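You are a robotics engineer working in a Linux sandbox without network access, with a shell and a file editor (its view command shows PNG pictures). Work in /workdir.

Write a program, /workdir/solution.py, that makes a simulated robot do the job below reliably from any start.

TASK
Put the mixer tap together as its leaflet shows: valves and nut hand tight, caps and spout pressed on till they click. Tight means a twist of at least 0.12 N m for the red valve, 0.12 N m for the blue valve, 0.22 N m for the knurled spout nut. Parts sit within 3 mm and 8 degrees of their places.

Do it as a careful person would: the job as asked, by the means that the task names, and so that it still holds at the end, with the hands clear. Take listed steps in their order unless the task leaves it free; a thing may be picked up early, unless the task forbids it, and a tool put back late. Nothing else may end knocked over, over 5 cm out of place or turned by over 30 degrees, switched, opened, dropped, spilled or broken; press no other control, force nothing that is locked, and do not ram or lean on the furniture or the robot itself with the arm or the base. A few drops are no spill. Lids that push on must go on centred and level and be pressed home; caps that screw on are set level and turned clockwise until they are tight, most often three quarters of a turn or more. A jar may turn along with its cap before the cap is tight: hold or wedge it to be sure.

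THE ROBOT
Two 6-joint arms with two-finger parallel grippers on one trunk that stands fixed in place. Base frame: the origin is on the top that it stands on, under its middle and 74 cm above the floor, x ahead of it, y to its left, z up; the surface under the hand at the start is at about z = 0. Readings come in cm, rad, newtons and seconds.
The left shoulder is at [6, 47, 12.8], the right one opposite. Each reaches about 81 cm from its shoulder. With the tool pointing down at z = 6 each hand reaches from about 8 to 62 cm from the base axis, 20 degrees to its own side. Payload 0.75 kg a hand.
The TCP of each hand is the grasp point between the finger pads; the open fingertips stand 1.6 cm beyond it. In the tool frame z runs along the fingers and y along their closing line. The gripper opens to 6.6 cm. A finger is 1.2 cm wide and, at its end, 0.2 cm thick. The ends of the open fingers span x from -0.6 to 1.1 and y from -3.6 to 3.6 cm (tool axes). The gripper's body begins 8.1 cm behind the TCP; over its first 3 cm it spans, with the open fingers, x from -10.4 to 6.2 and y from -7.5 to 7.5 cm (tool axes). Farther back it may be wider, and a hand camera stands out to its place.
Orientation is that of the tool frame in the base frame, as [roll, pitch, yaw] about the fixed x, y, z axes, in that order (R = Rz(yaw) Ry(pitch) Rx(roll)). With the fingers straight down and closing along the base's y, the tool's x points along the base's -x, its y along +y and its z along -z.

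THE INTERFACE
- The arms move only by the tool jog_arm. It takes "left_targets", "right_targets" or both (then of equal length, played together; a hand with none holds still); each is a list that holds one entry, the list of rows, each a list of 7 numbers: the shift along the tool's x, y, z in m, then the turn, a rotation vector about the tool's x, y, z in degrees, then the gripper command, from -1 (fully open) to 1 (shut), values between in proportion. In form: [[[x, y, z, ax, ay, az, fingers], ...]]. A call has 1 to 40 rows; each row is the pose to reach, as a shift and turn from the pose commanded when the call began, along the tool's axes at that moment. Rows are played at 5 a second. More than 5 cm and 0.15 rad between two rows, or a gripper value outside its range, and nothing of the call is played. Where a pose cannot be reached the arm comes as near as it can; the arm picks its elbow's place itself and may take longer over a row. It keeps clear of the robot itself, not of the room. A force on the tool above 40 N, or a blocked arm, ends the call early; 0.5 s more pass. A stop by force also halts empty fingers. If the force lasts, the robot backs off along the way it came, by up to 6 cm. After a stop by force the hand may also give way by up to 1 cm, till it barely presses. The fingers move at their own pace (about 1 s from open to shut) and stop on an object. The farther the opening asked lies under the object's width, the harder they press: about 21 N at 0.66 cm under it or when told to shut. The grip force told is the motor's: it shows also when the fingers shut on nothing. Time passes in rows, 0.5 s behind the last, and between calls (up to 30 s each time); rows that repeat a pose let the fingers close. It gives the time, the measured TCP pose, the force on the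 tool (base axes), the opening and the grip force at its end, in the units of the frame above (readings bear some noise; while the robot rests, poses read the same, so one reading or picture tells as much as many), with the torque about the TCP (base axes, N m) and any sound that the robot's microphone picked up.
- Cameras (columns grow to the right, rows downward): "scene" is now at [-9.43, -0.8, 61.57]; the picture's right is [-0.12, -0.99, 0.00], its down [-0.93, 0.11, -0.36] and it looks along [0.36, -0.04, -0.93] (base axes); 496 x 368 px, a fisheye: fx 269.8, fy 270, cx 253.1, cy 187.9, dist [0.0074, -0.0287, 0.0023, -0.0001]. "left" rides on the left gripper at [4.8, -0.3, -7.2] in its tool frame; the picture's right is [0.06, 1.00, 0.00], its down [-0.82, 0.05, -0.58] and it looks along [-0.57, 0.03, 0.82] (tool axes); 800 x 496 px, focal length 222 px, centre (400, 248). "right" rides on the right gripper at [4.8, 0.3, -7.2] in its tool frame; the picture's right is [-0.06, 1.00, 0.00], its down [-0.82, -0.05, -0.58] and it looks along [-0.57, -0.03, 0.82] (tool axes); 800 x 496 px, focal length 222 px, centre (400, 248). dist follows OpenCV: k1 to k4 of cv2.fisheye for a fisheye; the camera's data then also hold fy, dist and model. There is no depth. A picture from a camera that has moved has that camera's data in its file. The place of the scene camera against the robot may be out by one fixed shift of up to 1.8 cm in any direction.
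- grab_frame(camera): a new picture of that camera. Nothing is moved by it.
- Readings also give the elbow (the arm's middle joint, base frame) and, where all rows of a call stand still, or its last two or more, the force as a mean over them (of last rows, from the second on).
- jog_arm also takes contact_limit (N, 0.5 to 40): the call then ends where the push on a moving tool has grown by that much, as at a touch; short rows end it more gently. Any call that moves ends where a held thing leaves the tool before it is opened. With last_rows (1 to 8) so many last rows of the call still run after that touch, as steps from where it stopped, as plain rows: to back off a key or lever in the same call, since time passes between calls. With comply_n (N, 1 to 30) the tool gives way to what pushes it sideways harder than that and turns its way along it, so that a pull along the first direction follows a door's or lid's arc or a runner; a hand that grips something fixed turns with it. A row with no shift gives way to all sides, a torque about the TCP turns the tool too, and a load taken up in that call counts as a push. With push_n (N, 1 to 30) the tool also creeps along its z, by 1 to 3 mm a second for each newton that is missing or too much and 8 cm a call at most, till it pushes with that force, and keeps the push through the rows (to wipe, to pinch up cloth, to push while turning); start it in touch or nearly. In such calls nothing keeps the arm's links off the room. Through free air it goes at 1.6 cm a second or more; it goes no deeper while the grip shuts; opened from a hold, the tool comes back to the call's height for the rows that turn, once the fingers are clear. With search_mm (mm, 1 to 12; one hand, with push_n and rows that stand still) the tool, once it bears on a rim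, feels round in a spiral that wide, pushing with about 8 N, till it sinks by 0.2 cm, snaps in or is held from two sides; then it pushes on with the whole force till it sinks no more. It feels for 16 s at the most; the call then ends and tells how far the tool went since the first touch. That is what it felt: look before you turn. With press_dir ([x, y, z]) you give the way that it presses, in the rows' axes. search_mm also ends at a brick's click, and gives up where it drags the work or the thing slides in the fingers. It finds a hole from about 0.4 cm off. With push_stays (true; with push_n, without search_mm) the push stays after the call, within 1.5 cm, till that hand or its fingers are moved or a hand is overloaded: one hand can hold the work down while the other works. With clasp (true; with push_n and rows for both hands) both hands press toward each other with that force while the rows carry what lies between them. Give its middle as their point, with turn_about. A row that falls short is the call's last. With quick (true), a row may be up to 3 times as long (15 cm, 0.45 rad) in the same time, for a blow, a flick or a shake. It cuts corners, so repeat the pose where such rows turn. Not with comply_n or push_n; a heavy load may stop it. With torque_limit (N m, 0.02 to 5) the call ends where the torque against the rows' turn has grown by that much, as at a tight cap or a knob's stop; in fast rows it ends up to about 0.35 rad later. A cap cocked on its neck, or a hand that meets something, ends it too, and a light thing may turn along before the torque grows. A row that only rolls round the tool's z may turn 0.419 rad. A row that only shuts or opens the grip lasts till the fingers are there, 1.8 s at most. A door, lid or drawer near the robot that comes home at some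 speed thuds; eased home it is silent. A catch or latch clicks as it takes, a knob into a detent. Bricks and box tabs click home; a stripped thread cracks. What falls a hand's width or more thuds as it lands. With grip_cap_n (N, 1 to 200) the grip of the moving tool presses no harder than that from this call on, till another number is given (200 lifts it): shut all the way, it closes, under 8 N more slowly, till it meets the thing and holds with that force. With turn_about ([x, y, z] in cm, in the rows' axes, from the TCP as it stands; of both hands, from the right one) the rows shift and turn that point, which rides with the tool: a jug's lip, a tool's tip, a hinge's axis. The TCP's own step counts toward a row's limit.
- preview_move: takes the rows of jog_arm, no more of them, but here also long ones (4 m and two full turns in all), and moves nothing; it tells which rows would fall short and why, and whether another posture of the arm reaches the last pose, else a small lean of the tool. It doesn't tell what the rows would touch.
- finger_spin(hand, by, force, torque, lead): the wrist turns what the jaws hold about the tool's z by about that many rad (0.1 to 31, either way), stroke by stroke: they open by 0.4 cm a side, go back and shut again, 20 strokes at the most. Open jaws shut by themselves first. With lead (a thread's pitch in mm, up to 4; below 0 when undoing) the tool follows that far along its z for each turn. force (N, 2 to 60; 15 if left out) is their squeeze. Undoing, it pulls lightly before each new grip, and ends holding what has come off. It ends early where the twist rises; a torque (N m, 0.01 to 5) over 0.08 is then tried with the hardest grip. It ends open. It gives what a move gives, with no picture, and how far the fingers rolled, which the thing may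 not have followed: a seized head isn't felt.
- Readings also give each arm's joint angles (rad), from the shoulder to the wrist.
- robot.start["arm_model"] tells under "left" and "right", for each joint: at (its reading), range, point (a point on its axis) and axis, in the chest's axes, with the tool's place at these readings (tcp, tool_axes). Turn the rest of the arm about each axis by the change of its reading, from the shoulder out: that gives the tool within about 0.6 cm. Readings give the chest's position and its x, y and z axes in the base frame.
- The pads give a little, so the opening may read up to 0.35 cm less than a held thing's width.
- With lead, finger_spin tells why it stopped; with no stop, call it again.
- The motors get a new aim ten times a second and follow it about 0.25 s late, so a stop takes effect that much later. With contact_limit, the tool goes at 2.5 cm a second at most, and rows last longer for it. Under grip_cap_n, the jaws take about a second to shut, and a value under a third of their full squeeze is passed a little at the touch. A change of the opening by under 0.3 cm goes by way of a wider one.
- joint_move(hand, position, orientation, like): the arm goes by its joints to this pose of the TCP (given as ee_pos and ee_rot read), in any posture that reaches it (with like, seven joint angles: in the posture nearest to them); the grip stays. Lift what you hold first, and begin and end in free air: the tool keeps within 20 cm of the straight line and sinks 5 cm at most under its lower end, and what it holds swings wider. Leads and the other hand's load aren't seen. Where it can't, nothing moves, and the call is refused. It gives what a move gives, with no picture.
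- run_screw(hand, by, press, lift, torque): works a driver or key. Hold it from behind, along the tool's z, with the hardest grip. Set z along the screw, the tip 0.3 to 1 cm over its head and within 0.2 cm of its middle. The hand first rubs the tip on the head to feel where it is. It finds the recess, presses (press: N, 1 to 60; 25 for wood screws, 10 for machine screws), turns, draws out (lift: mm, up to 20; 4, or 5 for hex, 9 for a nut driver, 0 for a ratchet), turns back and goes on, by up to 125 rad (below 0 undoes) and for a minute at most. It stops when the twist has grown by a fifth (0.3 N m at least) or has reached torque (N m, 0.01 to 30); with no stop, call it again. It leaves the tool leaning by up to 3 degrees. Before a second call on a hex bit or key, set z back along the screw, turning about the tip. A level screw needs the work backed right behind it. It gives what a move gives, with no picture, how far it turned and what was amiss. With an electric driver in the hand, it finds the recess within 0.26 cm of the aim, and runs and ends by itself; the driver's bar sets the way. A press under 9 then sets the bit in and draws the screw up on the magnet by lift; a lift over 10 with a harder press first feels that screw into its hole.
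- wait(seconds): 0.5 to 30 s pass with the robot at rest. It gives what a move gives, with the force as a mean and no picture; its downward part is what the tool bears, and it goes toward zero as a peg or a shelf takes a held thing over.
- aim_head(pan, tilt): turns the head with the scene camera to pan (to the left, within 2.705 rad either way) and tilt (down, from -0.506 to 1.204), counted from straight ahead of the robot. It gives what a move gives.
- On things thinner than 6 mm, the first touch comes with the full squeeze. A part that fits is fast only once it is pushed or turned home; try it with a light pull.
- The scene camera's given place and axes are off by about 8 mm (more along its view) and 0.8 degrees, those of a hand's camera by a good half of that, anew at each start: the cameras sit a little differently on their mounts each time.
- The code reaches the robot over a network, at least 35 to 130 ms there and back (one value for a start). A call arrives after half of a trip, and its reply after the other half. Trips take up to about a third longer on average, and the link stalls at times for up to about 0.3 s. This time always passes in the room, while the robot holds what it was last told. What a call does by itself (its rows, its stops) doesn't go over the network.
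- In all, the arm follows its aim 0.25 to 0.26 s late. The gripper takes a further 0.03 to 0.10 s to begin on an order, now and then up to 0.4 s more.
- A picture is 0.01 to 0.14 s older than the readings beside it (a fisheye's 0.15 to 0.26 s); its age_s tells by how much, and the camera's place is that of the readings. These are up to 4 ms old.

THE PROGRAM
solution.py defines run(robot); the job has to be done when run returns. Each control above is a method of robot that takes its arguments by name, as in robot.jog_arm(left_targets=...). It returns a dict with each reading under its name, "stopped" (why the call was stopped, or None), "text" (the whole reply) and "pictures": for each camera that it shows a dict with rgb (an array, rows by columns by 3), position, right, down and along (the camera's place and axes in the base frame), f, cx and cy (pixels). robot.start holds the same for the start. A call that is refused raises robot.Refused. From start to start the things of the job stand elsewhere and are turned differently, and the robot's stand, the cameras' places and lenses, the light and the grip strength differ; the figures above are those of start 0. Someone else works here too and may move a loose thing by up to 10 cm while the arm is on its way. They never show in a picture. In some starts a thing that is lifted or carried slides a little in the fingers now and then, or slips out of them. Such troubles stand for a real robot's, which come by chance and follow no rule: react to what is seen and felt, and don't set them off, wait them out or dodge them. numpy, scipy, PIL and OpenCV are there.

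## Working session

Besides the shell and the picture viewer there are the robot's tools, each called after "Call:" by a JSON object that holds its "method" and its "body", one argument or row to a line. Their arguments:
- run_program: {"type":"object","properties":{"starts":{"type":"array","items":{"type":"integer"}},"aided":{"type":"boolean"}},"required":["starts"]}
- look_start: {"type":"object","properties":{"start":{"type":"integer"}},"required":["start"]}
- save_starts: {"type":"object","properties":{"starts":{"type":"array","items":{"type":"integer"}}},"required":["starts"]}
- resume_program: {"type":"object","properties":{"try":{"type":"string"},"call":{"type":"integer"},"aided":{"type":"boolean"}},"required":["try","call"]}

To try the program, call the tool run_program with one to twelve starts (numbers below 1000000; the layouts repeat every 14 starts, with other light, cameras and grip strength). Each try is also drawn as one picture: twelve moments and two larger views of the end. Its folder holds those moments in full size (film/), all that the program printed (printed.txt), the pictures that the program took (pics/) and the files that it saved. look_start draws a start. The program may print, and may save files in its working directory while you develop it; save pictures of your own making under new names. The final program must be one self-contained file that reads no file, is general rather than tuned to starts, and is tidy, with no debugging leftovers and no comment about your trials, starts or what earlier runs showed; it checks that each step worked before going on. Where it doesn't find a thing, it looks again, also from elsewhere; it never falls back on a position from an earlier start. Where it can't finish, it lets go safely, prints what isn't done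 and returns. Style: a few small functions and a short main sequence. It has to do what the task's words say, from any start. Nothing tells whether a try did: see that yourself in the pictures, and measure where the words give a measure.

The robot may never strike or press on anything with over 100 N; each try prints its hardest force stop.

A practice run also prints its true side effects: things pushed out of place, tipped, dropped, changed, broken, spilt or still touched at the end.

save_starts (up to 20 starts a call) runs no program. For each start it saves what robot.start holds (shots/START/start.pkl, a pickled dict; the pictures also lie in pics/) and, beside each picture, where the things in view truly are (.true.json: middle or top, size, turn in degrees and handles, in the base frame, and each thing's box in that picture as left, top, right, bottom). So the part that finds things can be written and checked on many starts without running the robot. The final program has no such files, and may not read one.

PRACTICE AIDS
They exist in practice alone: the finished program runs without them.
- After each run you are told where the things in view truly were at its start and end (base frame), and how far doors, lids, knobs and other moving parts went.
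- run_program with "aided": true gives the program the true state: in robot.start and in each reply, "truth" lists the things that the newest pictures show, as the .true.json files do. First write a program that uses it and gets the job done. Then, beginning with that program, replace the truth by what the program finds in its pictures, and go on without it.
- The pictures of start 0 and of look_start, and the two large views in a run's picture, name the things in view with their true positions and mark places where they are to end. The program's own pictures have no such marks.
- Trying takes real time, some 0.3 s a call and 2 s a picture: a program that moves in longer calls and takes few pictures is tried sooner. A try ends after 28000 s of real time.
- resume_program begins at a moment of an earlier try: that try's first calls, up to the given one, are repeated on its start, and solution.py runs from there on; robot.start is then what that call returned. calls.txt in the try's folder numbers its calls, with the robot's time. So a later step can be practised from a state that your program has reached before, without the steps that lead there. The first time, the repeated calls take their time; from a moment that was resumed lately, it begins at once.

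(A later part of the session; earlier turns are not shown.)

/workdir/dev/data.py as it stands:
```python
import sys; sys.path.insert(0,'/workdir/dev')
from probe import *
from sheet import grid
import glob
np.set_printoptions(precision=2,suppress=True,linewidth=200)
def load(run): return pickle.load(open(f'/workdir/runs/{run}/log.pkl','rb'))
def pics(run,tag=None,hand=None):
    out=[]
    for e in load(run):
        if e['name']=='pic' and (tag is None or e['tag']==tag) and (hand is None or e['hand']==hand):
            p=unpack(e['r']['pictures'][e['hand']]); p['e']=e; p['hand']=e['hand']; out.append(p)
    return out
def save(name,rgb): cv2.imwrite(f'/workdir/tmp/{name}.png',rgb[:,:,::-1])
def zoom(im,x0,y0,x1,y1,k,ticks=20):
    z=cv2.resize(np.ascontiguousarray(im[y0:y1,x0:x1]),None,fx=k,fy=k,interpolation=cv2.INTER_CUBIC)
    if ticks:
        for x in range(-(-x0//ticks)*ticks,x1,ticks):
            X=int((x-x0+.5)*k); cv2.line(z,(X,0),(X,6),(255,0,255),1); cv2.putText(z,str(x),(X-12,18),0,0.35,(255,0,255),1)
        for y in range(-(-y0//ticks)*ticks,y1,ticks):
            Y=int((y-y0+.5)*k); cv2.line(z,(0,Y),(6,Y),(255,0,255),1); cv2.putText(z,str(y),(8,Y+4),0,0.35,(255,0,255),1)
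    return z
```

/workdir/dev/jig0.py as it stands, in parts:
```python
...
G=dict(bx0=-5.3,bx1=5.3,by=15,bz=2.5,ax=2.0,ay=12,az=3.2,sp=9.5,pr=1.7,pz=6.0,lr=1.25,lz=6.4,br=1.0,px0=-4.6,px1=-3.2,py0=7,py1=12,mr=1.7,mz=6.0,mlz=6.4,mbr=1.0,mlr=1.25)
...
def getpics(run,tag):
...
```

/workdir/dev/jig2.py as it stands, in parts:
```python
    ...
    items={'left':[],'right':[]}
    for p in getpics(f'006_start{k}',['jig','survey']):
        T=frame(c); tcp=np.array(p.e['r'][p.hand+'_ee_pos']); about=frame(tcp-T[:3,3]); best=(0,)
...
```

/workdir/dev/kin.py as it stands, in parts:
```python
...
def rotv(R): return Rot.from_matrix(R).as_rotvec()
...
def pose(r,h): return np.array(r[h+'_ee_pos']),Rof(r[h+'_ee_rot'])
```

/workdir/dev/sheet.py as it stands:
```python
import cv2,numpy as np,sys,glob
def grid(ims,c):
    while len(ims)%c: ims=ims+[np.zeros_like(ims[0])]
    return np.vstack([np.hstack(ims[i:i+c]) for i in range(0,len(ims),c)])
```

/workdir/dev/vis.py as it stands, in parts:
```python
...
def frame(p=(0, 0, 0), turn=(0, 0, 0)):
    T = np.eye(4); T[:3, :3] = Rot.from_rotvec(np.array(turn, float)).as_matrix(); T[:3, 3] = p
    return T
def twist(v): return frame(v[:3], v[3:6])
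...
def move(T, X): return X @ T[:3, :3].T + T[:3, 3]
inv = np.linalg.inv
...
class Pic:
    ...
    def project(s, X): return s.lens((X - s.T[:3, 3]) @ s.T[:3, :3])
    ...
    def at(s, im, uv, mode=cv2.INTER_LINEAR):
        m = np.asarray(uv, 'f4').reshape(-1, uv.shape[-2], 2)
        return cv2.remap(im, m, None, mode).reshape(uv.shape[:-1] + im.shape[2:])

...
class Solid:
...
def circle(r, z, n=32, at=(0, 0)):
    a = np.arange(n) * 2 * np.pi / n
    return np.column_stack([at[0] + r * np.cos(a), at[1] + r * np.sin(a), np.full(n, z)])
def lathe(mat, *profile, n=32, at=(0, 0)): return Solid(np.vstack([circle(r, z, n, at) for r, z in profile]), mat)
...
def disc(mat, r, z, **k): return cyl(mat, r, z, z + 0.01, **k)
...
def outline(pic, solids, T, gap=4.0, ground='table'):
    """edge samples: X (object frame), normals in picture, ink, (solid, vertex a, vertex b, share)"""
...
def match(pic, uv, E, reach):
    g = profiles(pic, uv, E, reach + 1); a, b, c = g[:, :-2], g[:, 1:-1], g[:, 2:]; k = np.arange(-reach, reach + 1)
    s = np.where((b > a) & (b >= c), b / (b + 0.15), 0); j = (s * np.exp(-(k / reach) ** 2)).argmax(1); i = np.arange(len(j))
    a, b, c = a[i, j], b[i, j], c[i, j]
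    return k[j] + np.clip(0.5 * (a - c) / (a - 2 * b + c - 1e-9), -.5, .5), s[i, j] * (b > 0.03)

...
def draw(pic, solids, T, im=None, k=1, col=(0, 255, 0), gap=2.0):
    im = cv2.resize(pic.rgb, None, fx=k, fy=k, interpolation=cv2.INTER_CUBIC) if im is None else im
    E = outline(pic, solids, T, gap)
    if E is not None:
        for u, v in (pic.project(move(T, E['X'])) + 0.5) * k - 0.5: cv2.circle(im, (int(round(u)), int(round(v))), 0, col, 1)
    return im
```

```bash
cd /workdir; cat > dev/cal2.py <<'E'
from data import *
from vis import *
D=pickle.load(open('tmp/cal.pkl','rb'))
def TT(p,R): T=np.eye(4); T[:3,:3]=R; T[:3,3]=p; return T
def skew(v): return np.array([[0,-v[2],v[1]],[v[2],0,-v[0]],[-v[1],v[0],0]])
def errs(h,L):
    out=[]
    for d in L:
        tool=TT(*d['pose']); J0=frame(d['c']); true=J0@inv(d['C'])@inv(d['read'])@tool
        out.append(np.r_[true[:3,3]-tool[:3,3],rotv(true[:3,:3]@tool[:3,:3].T)])
    return np.array(out)
def design(h,d,mode):
    q=d['q']; p,R=d['pose']; J=jac(h,q); cols={}
    cols['cam']=np.kron(np.eye(2),R); z=np.array([0,0,1.])
    cols['jig']=np.column_stack([[1,0,0,0,0,0],[0,1,0,0,0,0],np.r_[np.cross(z,p-d['c']),z]])
    cols['dq']=J
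    cols['dqr']=J*np.array([0,0,0,1,1,1])[:,None]
    cols['dqp']=J*np.array([1,1,1,0,0,0])[:,None]
    a=np.sin(q[1]+A1); b=np.sin(q[1]+q[2]); t=np.cross(R[:,2],[0,0,-1])
    cols['g']=np.column_stack([J[:,1]*a,J[:,1]*b,J[:,2]*b,J[:,4]*(t@J[3:,4]),J[:,3]*(t@J[3:,3])])
    e=np.clip((q-d['qc']-np.array([0,.021,.007,-.002,0,0]))/[.003,.015,.008,.002,.004,.004],-1,1)
    cols['b']=J*e
    cols['w']=np.eye(6)
    cols['wp']=np.eye(6)[:,:3]
    cols['lin']=np.kron(np.eye(6),(p-d['c']-[0,0,15])[None]/20)
    cols['linp']=cols['lin'][:,:9]
    cols['gain']=J*(q-np.array([.8,.3,1,0,1.8,.8]))
    return np.hstack([cols[m] for m in mode])
if __name__=='__main__':
  for mode in (['cam','jig','dq'],['cam','jig','dqr'],['cam','jig','dqr','wp'],['cam','jig','dq','w'],['cam','jig','dqr','dqp'],['cam','jig','dq','lin'],['cam','jig','dqr','wp','linp'],['cam','jig','dq','gain'],['cam','jig','dq','w','b'],['cam','jig','dq','w','g']):
    rs=[]
    for (k,h),L in D.items():
        y=errs(h,L); A=np.array([design(h,d,mode) for d in L]); W=1/np.array([.1,.1,.1,.004,.004,.004])
        Aw=A*W[:,None]; yw=y*W; lam=np.diag(1/(np.sqrt((Aw**2).mean((0,1)))*0+1))*0+np.diag((Aw**2).mean((0,1)))*1e-3
        for i in range(len(L)):
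            m=np.arange(len(L))!=i; B=Aw[m].reshape(-1,A.shape[2]); x=np.linalg.solve(B.T@B+lam,B.T@yw[m].ravel())
            if L[i]['tag']=='jig': rs.append(y[i]-A[i]@x)
    print(mode,np.median(abs(np.array(rs)),0)*1.48*[10,10,10,57,57,57])
  for key in ((0,'right'),(4,'left')):
    L=D[key]; y=errs(key[1],L)
    for d,e in zip(L,y): print(d['pose'][0],d['q'],e*[1,1,1,57,57,57])
E
python3 dev/cal2.py
```

```text
['cam', 'jig', 'dq'] [2.83 2.83 1.48 0.26 0.44 0.31]
['cam', 'jig', 'dqr'] [2.7  3.31 1.84 0.24 0.43 0.14]
['cam', 'jig', 'dqr', 'wp'] [2.73 2.89 2.12 0.24 0.43 0.14]
['cam', 'jig', 'dq', 'w'] [2.68 2.79 1.77 0.23 0.43 0.19]Traceback (most recent call last):
  File "/workdir/dev/cal2.py", line 36, in <module>
    m=np.arange(len(L))!=i; B=Aw[m].reshape(-1,A.shape[2]); x=np.linalg.solve(B.T@B+lam,B.T@yw[m].ravel())
                                                              ~~~~~~~~~~~~~~~^^^^^^^^^^^^^^^^^^^^^^^^^^^^^
    r = gufunc(a, b, signature=signature)
    raise LinAlgError("Singular matrix")
numpy.linalg.LinAlgError: Singular matrix
```

```bash
cd /workdir; sed -i 's/np.diag((Aw\*\*2).mean((0,1)))\*1e-3/np.diag((Aw**2).mean((0,1))+1e-6)*1e-3/' dev/cal2.py; python3 dev/cal2.py
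```

```text
['cam', 'jig', 'dq'] [2.83 2.83 1.48 0.26 0.44 0.31]
['cam', 'jig', 'dqr'] [2.7  3.31 1.84 0.24 0.43 0.14]
['cam', 'jig', 'dqr', 'wp'] [2.73 2.89 2.12 0.24 0.43 0.14]
['cam', 'jig', 'dq', 'w'] [2.68 2.79 1.77 0.23 0.43 0.19]
['cam', 'jig', 'dqr', 'dqp'] [2.89 2.88 1.88 0.24 0.43 0.14]
['cam', 'jig', 'dq', 'lin'] [0.74 0.7  1.23 0.29 0.33 0.23]
['cam', 'jig', 'dqr', 'wp', 'linp'] [0.81 0.82 1.54 0.24 0.43 0.14]
['cam', 'jig', 'dq', 'gain'] [1.37 1.03 1.25 0.33 0.44 0.28]
['cam', 'jig', 'dq', 'w', 'b'] [2.55 2.57 1.7  0.26 0.5  0.27]
['cam', 'jig', 'dq', 'w', 'g'] [2.22 2.5  1.64 0.4  0.47 0.21]
[ 29.71 -29.98  25.51] [ 0.56 -0.12  1.63  0.1   1.79  0.57] [ 0.56 -2.2   0.98  1.52  2.38 -1.73]
[ 30.07 -15.18  23.33] [0.86 0.22 1.27 0.13 1.77 0.88] [ 0.44 -1.56  1.08  0.88  2.2  -1.66]
[ 18.27 -14.84  20.96] [1.12 0.02 1.62 0.16 1.61 1.11] [-0.35 -1.44  1.21 -0.07  2.08 -2.14]
[ 18.18 -17.75  21.05] [ 1.2  -0.01  1.65 -0.03  1.7  -0.19] [-0.18 -1.    1.48 -0.24  2.25 -2.12]
[ 24.9  -15.14  21.5 ] [ 1.04  0.16  1.42 -0.01  1.75 -0.01] [ 0.5  -1.03  1.12  0.49  2.59 -1.93]
[36.99 -2.21 14.62] [0.89 0.83 0.55 0.22 1.82 1.37] [ 0.97 -0.97  0.66  0.25  3.85 -1.29]
[30.76 -3.67  9.09] [ 1.05  0.61  1.13 -0.    1.49 -0.15] [ 0.68 -0.36  0.53  0.23  2.28 -2.26]
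[34.48 -7.23 12.08] [ 0.97  0.51  1.2  -0.06  1.46  1.32] [ 0.57 -1.33  0.64  0.54  2.99 -2.29]
[32.83 -1.79 14.64] [0.98 0.73 0.74 0.14 1.76 1.11] [ 0.88 -0.91  0.8   0.18  3.42 -1.65]
[35.37 -7.75 14.51] [ 0.85  0.26  1.55  0.23  1.01 -0.59] [ 1.27 -0.47  0.8   1.01  4.21 -2.45]
[31.19  3.03 11.23] [1.07 0.86 0.6  0.11 1.7  1.54] [ 0.44 -0.8   0.65  0.04  2.88 -1.73]
[33.45 -2.94  9.41] [ 1.03  0.4   1.5  -0.05  0.91  0.13] [ 0.95 -0.68  0.63  0.33  2.89 -2.71]
[32.59 -0.88 17.02] [ 1.1   0.4   1.25 -0.14  1.18  0.4 ] [ 0.97 -0.64  0.91  0.72  3.03 -2.09]
[34.55 -1.81 12.17] [ 1.08  0.42  1.38 -0.22  1.01  0.6 ] [ 0.99 -0.83  0.65  0.58  2.86 -2.48]
[30.48 -9.58 10.99] [ 1.    0.5   1.27 -0.02  1.59 -0.14] [ 0.69 -0.66  0.54  0.4   2.47 -2.27]
[36.28 -2.57 17.1 ] [ 0.97  0.65  0.79 -0.01  1.64  0.07] [ 1.38 -0.43  0.67  0.66  3.7  -1.86]
[ 30.57 -11.51  13.23] [ 1.    0.28  1.53 -0.07  1.34  1.05] [ 0.36 -1.51  0.69  0.72  2.21 -2.43]
[ 32.54 -11.73  10.38] [ 0.88  0.18  1.79  0.12  0.91 -0.39] [ 0.84 -0.82  0.76  0.64  2.85 -2.7 ]
[34.51 -5.88 13.35] [0.92 0.56 1.07 0.12 1.56 1.31] [ 0.72 -1.24  0.71  0.65  3.52 -2.01]
[ 30.11 -11.11  17.08] [ 1.08  0.2   1.52 -0.23  1.35  1.13] [ 0.36 -1.57  0.83  0.87  2.35 -2.32]
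[29.93 30.14 25.61] [ 0.55 -0.12  1.62  0.09  1.79  0.57] [-0.94  0.77  1.15 -4.4  -1.46  2.74]
[30.23 15.42 23.53] [0.85 0.22 1.27 0.13 1.78 0.87] [-1.15 -0.16  1.16 -5.14  0.3   2.72]
[12.15 24.72 21.62] [ 1.41 -0.33  1.97 -0.13  1.65 -0.85] [-3.15  0.45  0.45 -5.53  1.64  1.76]
[24.86 15.12 21.53] [ 1.04  0.17  1.41 -0.    1.75 -0.02] [-2.   -0.17  1.23 -4.98  0.42  2.64]
[36.41  3.34 10.95] [ 1.02  0.41  1.45 -0.18  0.93  0.42] [-1.2  -0.7   1.06 -6.28  0.73  2.28]
[41.57  3.2  15.09] [ 0.91  0.6   0.97 -0.06  1.34  0.22] [-0.48 -0.56  0.93 -5.97  1.16  2.3 ]
[40.43  1.54 11.  ] [ 0.95  0.82  0.68 -0.09  1.58  0.89] [-0.95 -0.78  0.58 -5.64  0.83  2.22]
[36.03  7.   12.15] [ 0.95  0.38  1.42 -0.06  1.13  0.22] [-1.04 -0.45  0.87 -6.6   0.15  2.31]
[41.    6.44 16.24] [ 0.84  0.53  1.04  0.04  1.41 -0.24] [-0.32 -0.41  0.9  -5.73  0.93  2.77]
[41.    4.61 17.66] [ 0.89  0.58  0.89 -0.02  1.48  0.1 ] [-0.38 -0.48  0.96 -5.76  1.22  2.34]
[41.25  7.55 15.49] [ 0.85  0.71  0.73 -0.01  1.75 -0.38] [-0.46 -0.27  0.4  -5.72  0.75  2.33]
[35.73  6.06 14.62] [ 1.03  0.37  1.37 -0.24  1.19  0.78] [-1.3  -0.65  0.96 -6.02  1.03  1.92]
[35.28  1.08 11.1 ] [ 1.04  0.72  0.87 -0.11  1.54  1.3 ] [-1.44 -1.02  0.64 -5.7   0.68  2.31]
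[38.27  6.95 11.74] [ 0.94  0.63  1.01 -0.12  1.55  1.62] [-0.97 -0.63  0.53 -6.13  0.68  2.14]
[39.31  3.63 17.9 ] [ 0.92  0.64  0.79 -0.02  1.59  0.14] [-0.56 -0.54  0.95 -5.77  1.2   2.19]
[35.72  7.46 11.78] [ 0.92  0.33  1.52  0.02  1.03 -0.07] [-0.93 -0.41  1.15 -5.43  0.01  3.27]
[36.62  7.11 18.01] [0.83 0.58 0.9  0.23 1.71 1.44] [-0.71 -0.54  1.01 -5.42  0.81  3.21]
[37.45 -8.73 10.41] [ 1.04  0.87  0.66  0.06  1.24 -0.16] [-1.01 -1.13  1.27 -5.92  1.03  2.51]
[39.07  2.18  9.27] [ 0.97  0.84  0.71 -0.08  1.62  1.43] [-1.12 -0.84  0.54 -6.37  0.74  1.94]
```

```bash
cd /workdir; cat > dev/cal3.py <<'E'
from cal2 import *
def loo(mode,sc,show=False):
    rs=[]
    for (k,h),L in D.items():
        L=[{**d,'C':TT(d['C'][:3,3]*sc,d['C'][:3,:3])} for d in L]
        y=errs(h,L); A=np.array([design(h,d,mode) for d in L]); W=1/np.array([.1,.1,.1,.004,.004,.004])
        Aw=A*W[:,None]; yw=y*W; lam=np.diag((Aw**2).mean((0,1))+1e-6)*1e-3
        for i in range(len(L)):
            m=np.arange(len(L))!=i; B=Aw[m].reshape(-1,A.shape[2]); x=np.linalg.solve(B.T@B+lam,B.T@yw[m].ravel())
            if L[i]['tag']=='jig': rs.append(y[i]-A[i]@x)
        if show: print(k,h,'cam',x[:3],x[3:6]*57,'jig',x[6:8],round(x[8]*57,1),x[9:]*57)
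    print(mode,sc,np.median(abs(np.array(rs)),0)*1.48*[10,10,10,57,57,57])
for sc in (1,.97,.96,.947,.935,.92): loo(['cam','jig','dq','w'],sc)
for mode in (['cam','jig','dq'],['cam','jig','dq','g'],['cam','jig','dq','b'],['cam','jig','dq','gain'],['cam','jig','dq','lin'],['cam','jig','dq','g','b']): loo(mode,9/9.5)
loo(['cam','jig','dq'],9/9.5,True)
E
python3 dev/cal3.py
```

```text
['cam', 'jig', 'dq', 'w'] 1 [2.68 2.79 1.77 0.23 0.43 0.19]
['cam', 'jig', 'dq', 'w'] 0.97 [1.57 1.38 0.96 0.23 0.4  0.14]
['cam', 'jig', 'dq', 'w'] 0.96 [1.27 1.03 0.93 0.24 0.41 0.12]
['cam', 'jig', 'dq', 'w'] 0.947 [0.89 0.72 1.08 0.24 0.4  0.12]
['cam', 'jig', 'dq', 'w'] 0.935 [0.93 0.9  1.3  0.24 0.4  0.14]
['cam', 'jig', 'dq', 'w'] 0.92 [1.07 1.46 1.47 0.24 0.37 0.16]
['cam', 'jig', 'dq'] 0.9473684210526315 [0.84 0.67 1.16 0.23 0.43 0.14]
['cam', 'jig', 'dq', 'g'] 0.9473684210526315 [0.88 0.7  1.15 0.25 0.42 0.14]
['cam', 'jig', 'dq', 'b'] 0.9473684210526315 [0.97 0.76 1.22 0.24 0.47 0.18]
['cam', 'jig', 'dq', 'gain'] 0.9473684210526315 [0.96 0.57 1.01 0.24 0.39 0.19]
['cam', 'jig', 'dq', 'lin'] 0.9473684210526315 [0.69 0.56 1.13 0.28 0.33 0.15]
['cam', 'jig', 'dq', 'g', 'b'] 0.9473684210526315 [1.17 0.79 1.26 0.25 0.46 0.19]
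0 left cam [0.31 0.25 0.08] [ 0.02 -0.02 -0.55] jig [-0.07 -1.02] -0.8 [ 0.8   0.65  0.03 -4.14  0.92  0.55]
0 right cam [-0.68 -0.49  0.15] [0.02 0.06 0.73] jig [ 0.7  -0.34] 0.2 [-0.74 -0.01  0.59  2.65  0.52  0.73]
3 left cam [-0.12 -0.22 -0.08] [-0.28  0.34 -0.84] jig [ 0.13 -0.09] -0.2 [-0.01  0.24 -0.16  0.87 -0.44  0.84]
3 right cam [-0.75 -0.21 -0.16] [-0.04 -0.93 -0.02] jig [0.12 0.12] 0.2 [ 0.02  0.43  0.32 -0.74 -0.   -0.02]
4 left cam [-0.14  0.09  0.38] [-0.05  0.31 -1.03] jig [-0.63  0.8 ] 0.5 [-0.01  0.04  0.04  3.59 -4.56  1.03]
4 right cam [ 0.1  -0.29 -0.81] [-0.49 -1.17 -0.93] jig [ 0.93 -0.02] 0.5 [-0.65  0.34  0.13  0.84  2.35 -0.93]
2 left cam [ 0.12  0.26 -0.54] [0.28 0.12 0.28] jig [ 0.68 -0.66] -0.8 [-0.15  0.01  0.22 -0.65  2.5  -0.28]
2 right cam [-0.09 -0.18 -0.11] [ 0.56 -0.49 -2.04] jig [-0.81  0.12] 0.4 [ 0.86  0.24  0.43 -2.97 -3.07 -2.04]
7 left cam [-0.37  0.36  0.18] [ 0.79 -0.5   0.02] jig [ 1.83 -4.55] 0.6 [ 0.   -0.23  0.49  3.76  1.17 -0.02]
7 right cam [-0.55 -0.21 -0.12] [-0.06 -0.09  0.54] jig [-1.6  -4.71] 1.4 [-1.53  0.67 -0.63  0.49 -2.33  0.54]
10 left cam [ 0.59  0.14 -0.38] [-0.1  -1.21  1.71] jig [ 0.39 -0.04] 0.2 [-0.44  1.07 -1.31  1.97  1.73 -1.71]
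10 right cam [-0.38 -0.39 -0.34] [0.95 0.19 0.49] jig [ 0.77 -0.32] 0.4 [-0.67  0.1   0.51  1.65  1.07  0.49]
['cam', 'jig', 'dq'] 0.9473684210526315 [0.84 0.67 1.16 0.23 0.43 0.14]
```

```bash
cd /workdir
python3 - <<'E'
import sys; sys.path.insert(0,'/workdir/dev')
from data import *
P=pics('006_start2','fingers')
print([p['e']['r'][p['hand']+'_width'] for p in P])
g=lambda im:(255*(im/255.)**0.6).astype('u1')
ims=[zoom(g(p['rgb']),280,150,520,330,2) for p in [P[0],P[2],P[4],P[5],P[7],P[9]]]
big=cv2.resize(g(P[2]['rgb']),(640,397)); big2=cv2.resize(g(P[4]['rgb']),(640,397))
sc=pics('006_start2','survey','scene')[0]['rgb']
top=grid(ims,3); bot=np.hstack([big,big2,np.zeros((397,160,3),'u1')])
save('a',np.vstack([top,bot]))
E
```

```text
[0.0, 1.58, 3.3, 4.89, 6.59, 0.0, 1.59, 3.28, 4.92, 6.57]
```

View /workdir/tmp/a.png

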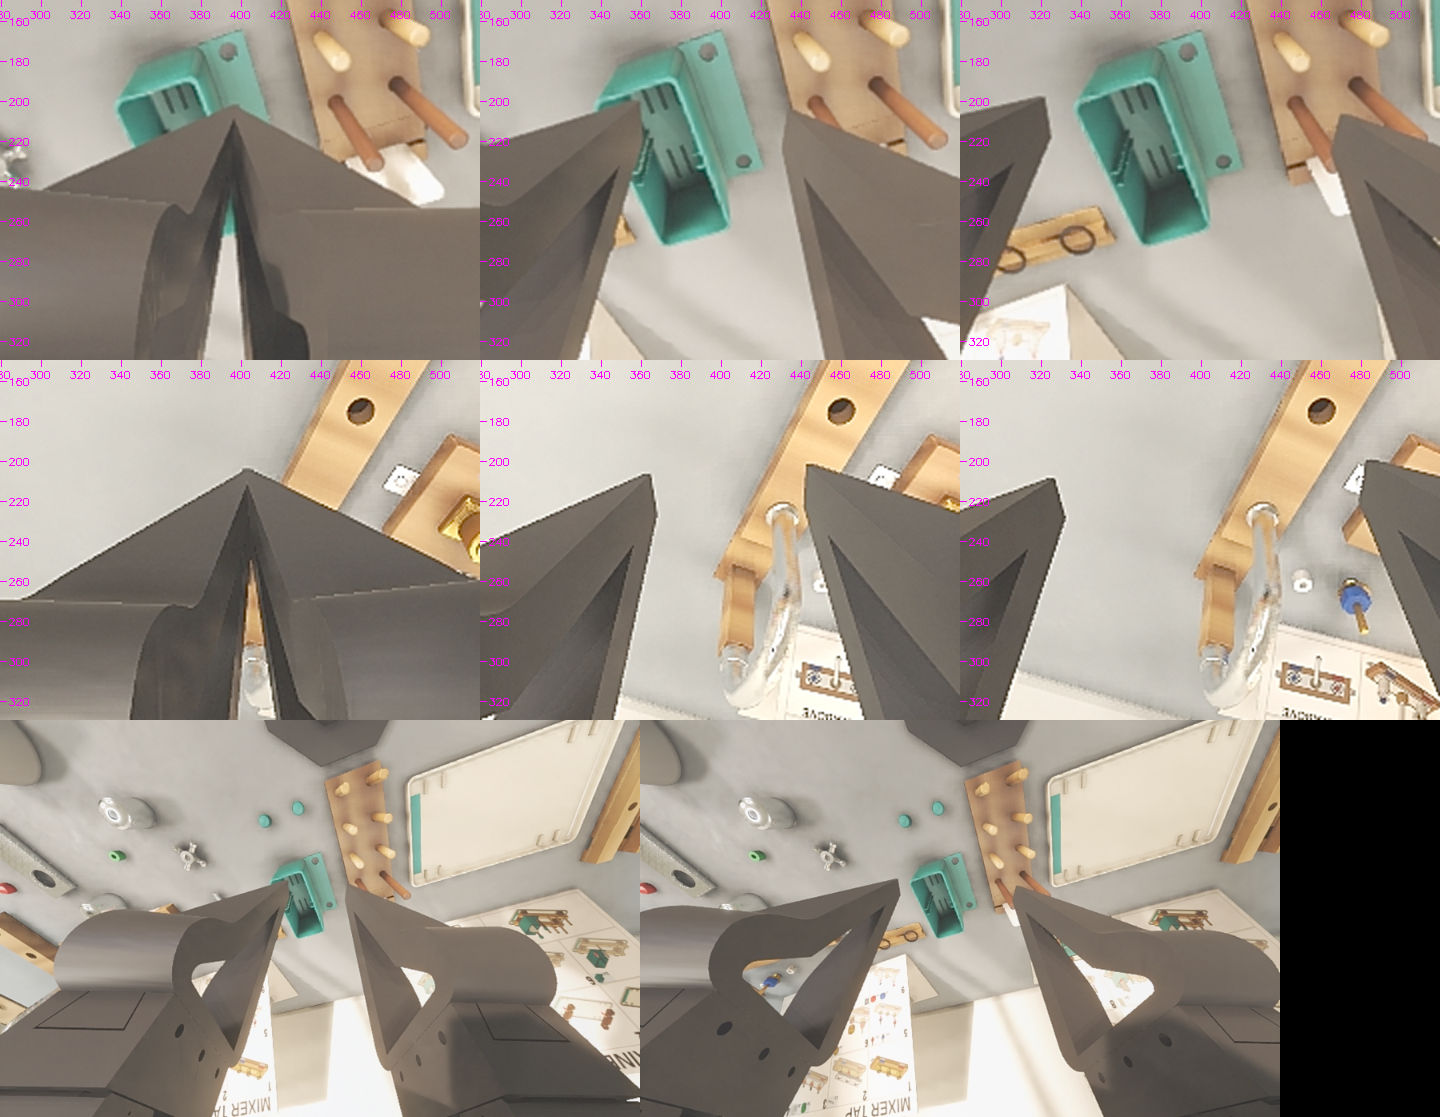

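```bash
cd /workdir; cat > dev/fing.py <<'E'
from data import *
from vis import *
from ba import *
def TT(p,R): T=np.eye(4); T[:3,:3]=R; T[:3,3]=p; return T
F=dict(a0=.55,a1=-.55,b0=1.3,b1=-1.3,t=1.3,c0=1.3,tt=.15,zt=1.6,y0=0,y1=0)
def fingers(F,w):
    g=type('G',(),F)
    return [Solid([(x,s*(w/2+y),z) for x,y,z in ((g.a0,g.y0,g.zt),(g.a1,g.y0,g.zt),(g.a0,g.tt,g.zt),(g.a1,g.tt,g.zt),(g.b0,g.y1,-1.5),(g.b1,g.y1,-1.5),(g.c0,g.t,-1.5),(g.b1,g.t,-1.5))],'black') for s in (-1,1)]
if __name__=='__main__':
  from scipy.optimize import least_squares
  cams=[]
  for k in (0,2,3,4,7,10):
    for h in SIDE:
        L=[]
        for a in pics(f'006_start{k}','fingers',h)[1:]:
            p=Pic(a); p.T=inv(TT(*pose(a['e']['r'],h)))@p.read; p.w=a['e']['r'][h+'_width']; p.free[290:]=0; p.free[:,:int(400-p.w*12-60)]=0; p.free[:,int(400+p.w*12+60):]=0; L.append(p)
        cams.append([L,np.zeros(6)])
  sg=np.array([.4,.4,.4,.008,.008,.008]); keys=['a0','a1','b1','t','c0','y0','y1']
  for c in cams:
    p=c[0][-1]; S=fingers(F,p.w); E=outline(p,S,np.eye(4),2); rng=np.random.default_rng(0); V=rng.normal(size=(3000,3))*.5
    dark=cv2.GaussianBlur((p.img.max(2)<90).astype('f4'),(0,0),1.5); uv=p.project(E['X']+V[:,None])
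    c[1][:3]=V[(p.at(dark,uv-2*E['n'])-p.at(dark,uv+2*E['n'])).sum(1).argmax()]
  for reach in (10,8,6,5,4,3,3,2,2):
    obs=[]
    for i,(L,v) in enumerate(cams):
        for p in L:
            T=twist(v); E=outline(p,fingers(F,p.w),T,3); uv=p.project(move(T,E['X'])); d,s=match(p,uv,E,reach); obs.append((i,p,E,uv+d[:,None]*E['n'],s))
    n=len(keys)
    def res(x):
        F2={**F,**dict(zip(keys,x))}; out=[]; S0=fingers(F2,0); V0=np.vstack([s.V for s in S0])
        for i,p,E,tg,s in obs:
            V=V0+np.repeat([-1,1],8)[:,None]*[0,p.w/2,0]; j=E['src'][:,:3].astype(int); t=E['src'][:,3:]
            X=V[j[:,0]*8+j[:,1]]*(1-t)+V[j[:,0]*8+j[:,2]]*t
            out.append(((p.project(move(twist(x[n+6*i:n+6*i+6]),X))-tg)*E['n']).sum(1)*s)
        r=np.concatenate(out); res.r=r; r=np.sign(r)*np.sqrt(np.log1p((r/(reach*.3))**2))*reach*.3
        return np.r_[r,(x[n:].reshape(-1,6)/sg).ravel(),(x[0]+x[1])*100]
    x=least_squares(res,np.r_[[F[k] for k in keys],np.ravel([c[1] for c in cams])],max_nfev=4).x
    F.update(zip(keys,x))
    for i,c in enumerate(cams): c[1]=x[n+6*i:n+6*i+6]
  print({k:round(float(v),3) for k,v in F.items()},np.median(abs(res.r)))
  for c in cams: print(c[1]*[1,1,1,57,57,57])
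  ims=[draw(p,fingers(F,p.w),twist(c[1]),k=2,col=(255,0,0))[340:640,500:1100] for c in cams[::4] for p in c[0][::3]]
  save('a',grid(ims,2))
E
time python3 dev/fing.py
```

```text
{'a0': 0.489, 'a1': -0.487, 'b0': 1.3, 'b1': -1.658, 't': 1.561, 'c0': 1.093, 'tt': 0.15, 'zt': 1.6, 'y0': 0.01, 'y1': 0.337} 0.07453299562917712
[ 0.05 -0.19 -0.25  0.21 -0.15  0.31]
[ 0.99  0.45 -0.22 -0.04 -0.27 -0.41]
[ 0.16 -0.19  0.49  0.08 -0.24 -0.09]
[ 0.34  0.19  0.04 -0.56  0.22 -0.45]
[ 0.44  0.18 -0.1   0.3  -0.38  0.05]
[ 1.12  0.15 -0.14 -0.53  0.17 -0.41]
[ 0.42 -0.07 -0.53  0.3  -0.02 -0.03]
[ 0.35  0.26  0.45 -0.22  0.44  0.2 ]
[ 0.69 -0.24 -0.33  0.19 -0.07 -0.46]
[ 0.88  0.09  0.01 -0.32 -0.13 -0.35]
[-0.13 -0.04  0.27  0.41  0.38  0.12]
[ 0.7   0.44  0.09 -0.69 -0.04 -0.58]
real	0m13.038s
user	0m18.098s
sys	0m0.572s
```

View /workdir/tmp/a.png

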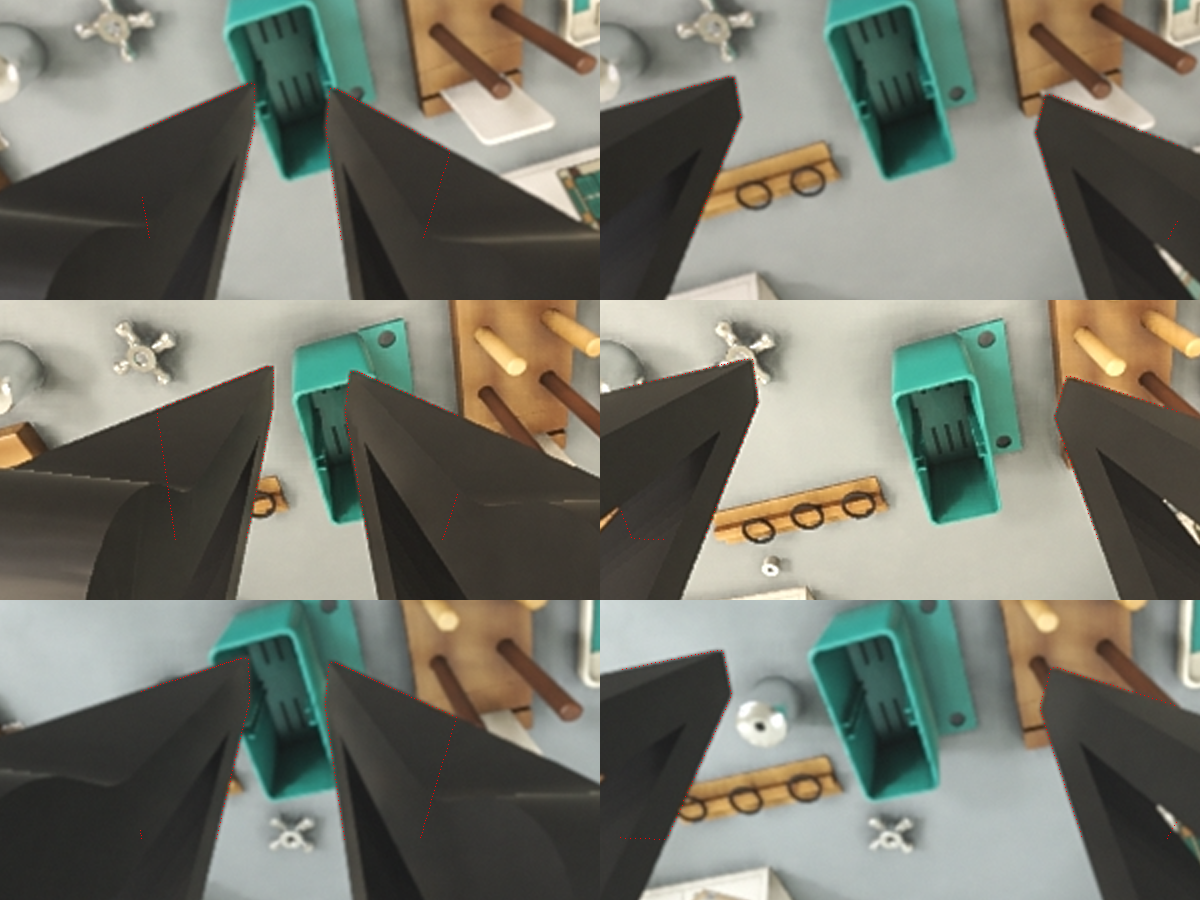

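```bash
cd /workdir
cat > dev/cal4.py <<'E'
from jig2 import *
import json
SC=9/9.5
G2={k:v*SC for k,v in G.items()}
def TT(p,R): T=np.eye(4); T[:3,:3]=R; T[:3,3]=p; return T
def ring():
    a=np.arange(13)*np.pi/6; t=circle(.2,0,8)
    sec=lambda b: np.column_stack([(1.5+t[:,0])*np.cos(b),(1.5+t[:,0])*np.sin(b),t[:,1]+.2])
    return [Solid(np.vstack([sec(b),sec(b+np.pi/12),sec(b+np.pi/6)]),'black') for b in a[:-1]]
M={'flow limiter':[cyl('green',.85,0,1.4),disc('any',.4,1.4)],'valve seat':[cyl('white',.85,0,1.4),disc('bore',.4,1.4)],'seal ring':ring(),
   'red index cap':[lathe('red',(1.1,0),(1.1,.9),(.85,1.25))],'blue index cap':[lathe('blue',(1.1,0),(1.1,.9),(.85,1.25))]}
if __name__=='__main__':
  from scipy.optimize import least_squares
  D=pickle.load(open('tmp/cal.pkl','rb')); out={}
  for k in (0,2,3,4,7,10):
    run=f'006_start{k}'; truth={}
    for e in load(run):
        for t in e['r'].get('truth',[]): truth[(t['name'],tuple(t['centre']))]=t
    P=getpics(run,['jig','survey']); obs=[]
    c=np.array(D[(k,'left')][0]['c'])+([0,5,0] if k==7 else 0)
    for p in P:
        d=[d for d in D[(k,p.hand)] if np.allclose(d['read'],p.read)]
        if not d: continue
        C=d[0]['C'].copy(); C[:3,3]*=SC; p.T=frame(c)@inv(C)
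        for (n,x),t in truth.items():
            if n in M and np.linalg.norm(x-p.T[:3,3])<35:
                T=frame([x[0],x[1],t['foot_top_z'][0]]); T2,q,E=fit(p,M[n],T,[1,1,.001,1e-4,1e-4,1e-4],gap=2.5)
                if q>0.45 and len(E['X'])>14: obs.append((p,T[:3,3],T2[:3,3]))
    def res(x):
        J=frame(c+[x[0],x[1],x[4]],[0,0,x[2]])
        return np.concatenate([p.project(move(inv(J),a)*(1+x[3])+c)-p.project(b) for p,a,b in obs])
    s=least_squares(res,np.zeros(5),loss='cauchy'); print(k,len(obs),c[:2]+s.x[:2],s.x[2]*57,'scale',round(s.x[3],4),'dz',round(s.x[4],3),np.median(abs(res(s.x))))
    out[k]=frame(c+[*s.x[:2],0],[0,0,s.x[2]])
  pickle.dump(out,open('tmp/jigs.pkl','wb'))
E
time python3 dev/cal4.py
```

```text
0 64 [33.41 -4.06] 0.22041046875483097 scale -0.0095 dz 0.098 0.576038971623106
2 109 [33.35 -9.02] 0.025652617726332073 scale -0.0092 dz 0.021 0.4932182413779742
3 88 [38.26 -3.95] -0.1517000678375619 scale -0.009 dz 0.091 0.4617790303598781
4 50 [38.37 -3.91] -0.0847027958798268 scale -0.0097 dz 0.031 0.788705343768072
7 72 [33.33 -8.98] -0.03253712757304522 scale -0.0061 dz 0.097 0.4729949928515538
10 83 [ 38.31 -13.95] -0.13256585502042828 scale -0.0046 dz 0.096 0.4899652791189908
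real	0m12.585s
user	0m12.369s
sys	0m0.572s
```

```bash
cd /workdir; cat > dev/cal5.py <<'E'
from cal2 import *
JIG={0:(33.33,-4),2:(33.33,-9),3:(38.33,-4),4:(38.33,-4),7:(33.33,-9),10:(38.33,-14)}
FV=np.array([[0.05,-0.19,-0.25,0.21,-0.15,0.31],[0.99,0.45,-0.22,-0.04,-0.27,-0.41],[0.16,-0.19,0.49,0.08,-0.24,-0.09],[0.34,0.19,0.04,-0.56,0.22,-0.45],[0.44,0.18,-0.1,0.3,-0.38,0.05],[1.12,0.15,-0.14,-0.53,0.17,-0.41],[0.42,-0.07,-0.53,0.3,-0.02,-0.03],[0.35,0.26,0.45,-0.22,0.44,0.2],[0.69,-0.24,-0.33,0.19,-0.07,-0.46],[0.88,0.09,0.01,-0.32,-0.13,-0.35],[-0.13,-0.04,0.27,0.41,0.38,0.12],[0.7,0.44,0.09,-0.69,-0.04,-0.58]])/[1,1,1,57,57,57]
FV=dict(zip([(k,h) for k in (0,2,3,4,7,10) for h in SIDE],FV))
Y={}
for (k,h),L in D.items():
    ys=[]
    for d in L:
        d['c']=np.r_[JIG[k],0]; C=TT(d['C'][:3,3]*9/9.5,d['C'][:3,:3]); tool=TT(*d['pose'])
        true=frame(d['c'])@inv(C)@inv(d['read'])@tool@twist(FV[k,h])@frame([-.33,0,0])
        ys.append(np.r_[true[:3,3]-tool[:3,3],rotv(true[:3,:3]@tool[:3,:3].T)])
    Y[k,h]=y=np.array(ys); print(k,h[0],'mean',y.mean(0)*[1,1,1,57,57,57],'sd',y.std(0)*[1,1,1,57,57,57])
def loo(mode,show=False):
    rs=[];r2=[]
    for (k,h),L in D.items():
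        y=Y[k,h]; A=np.array([design(h,d,mode) for d in L]); W=1/np.array([.1,.1,.1,.004,.004,.004])
        Aw=A*W[:,None]; yw=y*W; lam=np.diag((Aw**2).mean((0,1))+1e-6)*1e-3
        for i in range(len(L)):
            m=np.arange(len(L))!=i; B=Aw[m].reshape(-1,A.shape[2]); x=np.linalg.solve(B.T@B+lam,B.T@yw[m].ravel())
            (rs if L[i]['tag']=='jig' else r2).append(y[i]-A[i]@x)
        if show: print(k,h[0],x[:6]*57,x[6:]*([1,1,1,57,57,57] if mode[1]!='g' and mode[1]!='wp' else 1))
    print(mode,np.median(abs(np.array(rs)),0)*1.48*[10,10,10,57,57,57],np.median(abs(np.array(r2)),0)*1.48*[10,10,10,57,57,57])
for mode in (['dq'],['dqr','wp'],['dq','wp'],['dq','w'],['dq','cam'],['dq','g'],['dq','cam','w'],['dq','cam','g'],['dq','cam','wp','g'],['dqr','dqp','cam','wp']): loo(mode)
loo(['dq','cam'],True);loo(['dq','w'],True)
E
python3 dev/cal5.py
```

```text
0 l mean [ 0.52 -0.   -0.46  3.37 -2.59 -0.76] sd [0.23 0.1  0.29 0.34 0.75 0.53]
0 r mean [ 0.34 -0.24 -0.17  0.65  2.65 -1.71] sd [0.15 0.1  0.15 0.4  0.58 0.36]
3 l mean [ 0.05 -0.14  0.03 -0.96  0.57  1.29] sd [0.11 0.08 0.15 0.59 0.36 0.34]
3 r mean [ 0.26  0.17 -0.26 -0.58 -0.59  0.68] sd [0.11 0.14 0.17 0.53 0.7  0.25]
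4 l mean [-0.74 -0.82  0.18 -5.92  0.77  2.42] sd [0.34 0.1  0.32 0.51 0.69 0.41]
4 r mean [ 0.63 -0.68 -0.   -1.08  2.24  1.37] sd [0.12 0.09 0.2  0.46 0.84 0.29]
2 l mean [ 0.78  0.71 -0.11  2.38  0.73 -1.01] sd [0.14 0.08 0.23 0.2  0.49 0.42]
2 r mean [ 0.05  1.03 -0.38  0.54 -3.5   6.1 ] sd [0.26 0.26 0.27 0.89 0.55 0.79]
7 l mean [ 0.38  0.74  0.02 -1.62  4.17  1.28] sd [0.13 0.22 0.19 0.54 0.55 0.34]
7 r mean [-0.15  0.76 -0.1   2.4  -1.16 -0.87] sd [0.2  0.15 0.18 0.34 0.4  0.39]
10 l mean [ 0.2   0.25 -0.12 -0.81  1.95 -2.78] sd [0.08 0.05 0.16 0.54 0.6  0.26]
10 r mean [ 0.39 -0.41 -0.08 -0.36  2.36 -0.87] sd [0.1  0.11 0.18 0.32 0.62 0.23]
['dq'] [1.21 1.3  1.41 0.38 0.59 0.18] [2.96 2.58 3.37 0.47 0.41 0.21]
['dqr', 'wp'] [1.35 0.86 1.47 0.29 0.58 0.15] [3.05 1.82 3.62 0.39 0.52 0.2 ]
['dq', 'wp'] [1.01 0.7  1.13 0.28 0.59 0.16] [1.92 1.49 3.38 0.33 0.48 0.18]
['dq', 'w'] [1.13 0.67 1.2  0.29 0.51 0.13] [2.5  1.48 2.73 0.38 0.57 0.14]
['dq', 'cam'] [0.98 1.2  1.32 0.32 0.5  0.16] [2.86 3.43 3.7  0.52 0.57 0.17]
['dq', 'g'] [1.29 1.31 1.25 0.33 0.54 0.19] [3.03 2.92 3.73 0.46 0.49 0.21]
['dq', 'cam', 'w'] [0.91 0.77 1.09 0.24 0.4  0.12] [2.22 1.47 2.8  0.42 0.51 0.14]
['dq', 'cam', 'g'] [1.16 1.19 1.23 0.31 0.48 0.16] [2.78 3.25 3.11 0.46 0.69 0.16]
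['dq', 'cam', 'wp', 'g'] [1.   0.79 1.2  0.25 0.42 0.15] [2.05 1.44 3.72 0.31 0.52 0.11]
['dqr', 'dqp', 'cam', 'wp'] [0.82 0.73 1.01 0.24 0.43 0.14] [1.96 1.36 2.93 0.39 0.56 0.13]
0 l [ 1.16  1.59 -1.31 -4.2   1.01  0.19] [-0.02 -0.08 -0.28  0.05  0.05 -0.19]
0 r [-1.41  0.64 -0.25  2.54  0.62  0.09] [-0.08 -0.04 -0.19 -0.06 -0.12  0.09]
3 l [-0.27  0.13  0.    0.85 -0.44  0.58] [-0.01 -0.03 -0.17  0.12 -0.08 -0.58]
3 r [ 0.17  1.13 -0.51 -0.77 -0.03 -0.24] [-0.02 -0.01 -0.46 -0.51 -0.67 -0.24]
4 l [-0.14 -1.76  3.04  3.69 -5.04  1.22] [ 0.12  0.16 -0.28  0.33 -0.29 -1.22]
4 r [-1.22  1.53 -1.47  0.61  2.5  -1.37] [-0.09 -0.09 -0.52 -0.84 -0.49 -1.37]
2 l [-0.71  1.26 -1.7  -0.88  2.92 -0.91] [-0.12 -0.01 -0.12  0.54  0.11  0.91]
2 r [ 1.91  0.1   0.66 -2.86 -3.05 -1.97] [-0.08  0.02 -0.08  0.03 -0.34 -1.97]
7 l [-1.86  0.17  0.44  3.37  0.74 -0.36] [-0.09  0.19 -0.46  1.39 -0.37  0.36]
7 r [ 0.58 -0.18  0.58  0.65 -2.54  0.7 ] [ 0.01 -0.13 -0.12 -0.41 -0.4   0.7 ]
10 l [-0.9   1.01 -1.26  1.92  1.77 -1.91] [ 0.11  0.1  -0.09  0.39 -0.84  1.91]
10 r [-1.39  0.69 -0.57  1.39  1.29 -0.36] [-0.05  0.17 -0.16  0.19  0.44 -0.36]
['dq', 'cam'] [0.98 1.2  1.32 0.32 0.5  0.16] [2.86 3.43 3.7  0.52 0.57 0.17]
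0 l [ 1.64  0.63 -0.01 -4.3   1.14  0.86] [ 0.68 -0.36  0.13 -0.44 -0.04  0.01]
0 r [-0.62  0.13  0.57  1.98  0.31  1.51] [ 0.64 -0.05  0.21  0.42  0.46  0.55]
3 l [ 0.04  0.55  0.1   0.44 -0.69  1.95] [ 0.08  0.14  0.6  -0.51  0.14 -0.51]
3 r [ 0.61  1.1   0.98 -1.77 -0.76  0.14] [0.22 0.21 1.21 1.57 0.05 0.21]
4 l [-0.44  0.08  0.15  2.11 -4.29  1.88] [-1.28  0.52  0.24 -1.29  1.3   0.23]
4 r [-0.14  0.92  0.83 -0.28  2.05 -1.77] [ 1.03  0.24  1.18  2.22  0.19 -0.13]
2 l [ 0.5   0.06  0.02 -1.62  2.85  0.03] [ 1.16 -0.18 -0.03 -0.91  0.75 -0.67]
2 r [ 1.37  0.21  0.19 -3.94 -2.62 -5.07] [-0.64  0.43 -0.11  0.76  0.54 -0.66]
7 l [-0.74  0.    0.6   2.94  0.49  0.48] [ 0.87  0.53  0.4  -1.11  1.13 -0.2 ]
7 r [-0.01  0.7  -0.47 -0.07 -2.58  0.17] [-0.86 -0.12  0.21  0.6   0.27 -0.71]
10 l [-0.87  0.95  0.22  1.38  1.75 -3.13] [ 0.31 -0.46  0.88 -2.31 -0.28 -0.6 ]
10 r [-0.05  0.28  0.77  0.47  1.09  0.68] [ 0.92  0.03  0.52  0.92  0.68 -0.05]
['dq', 'w'] [1.13 0.67 1.2  0.29 0.51 0.13] [2.5  1.48 2.73 0.38 0.57 0.14]
```

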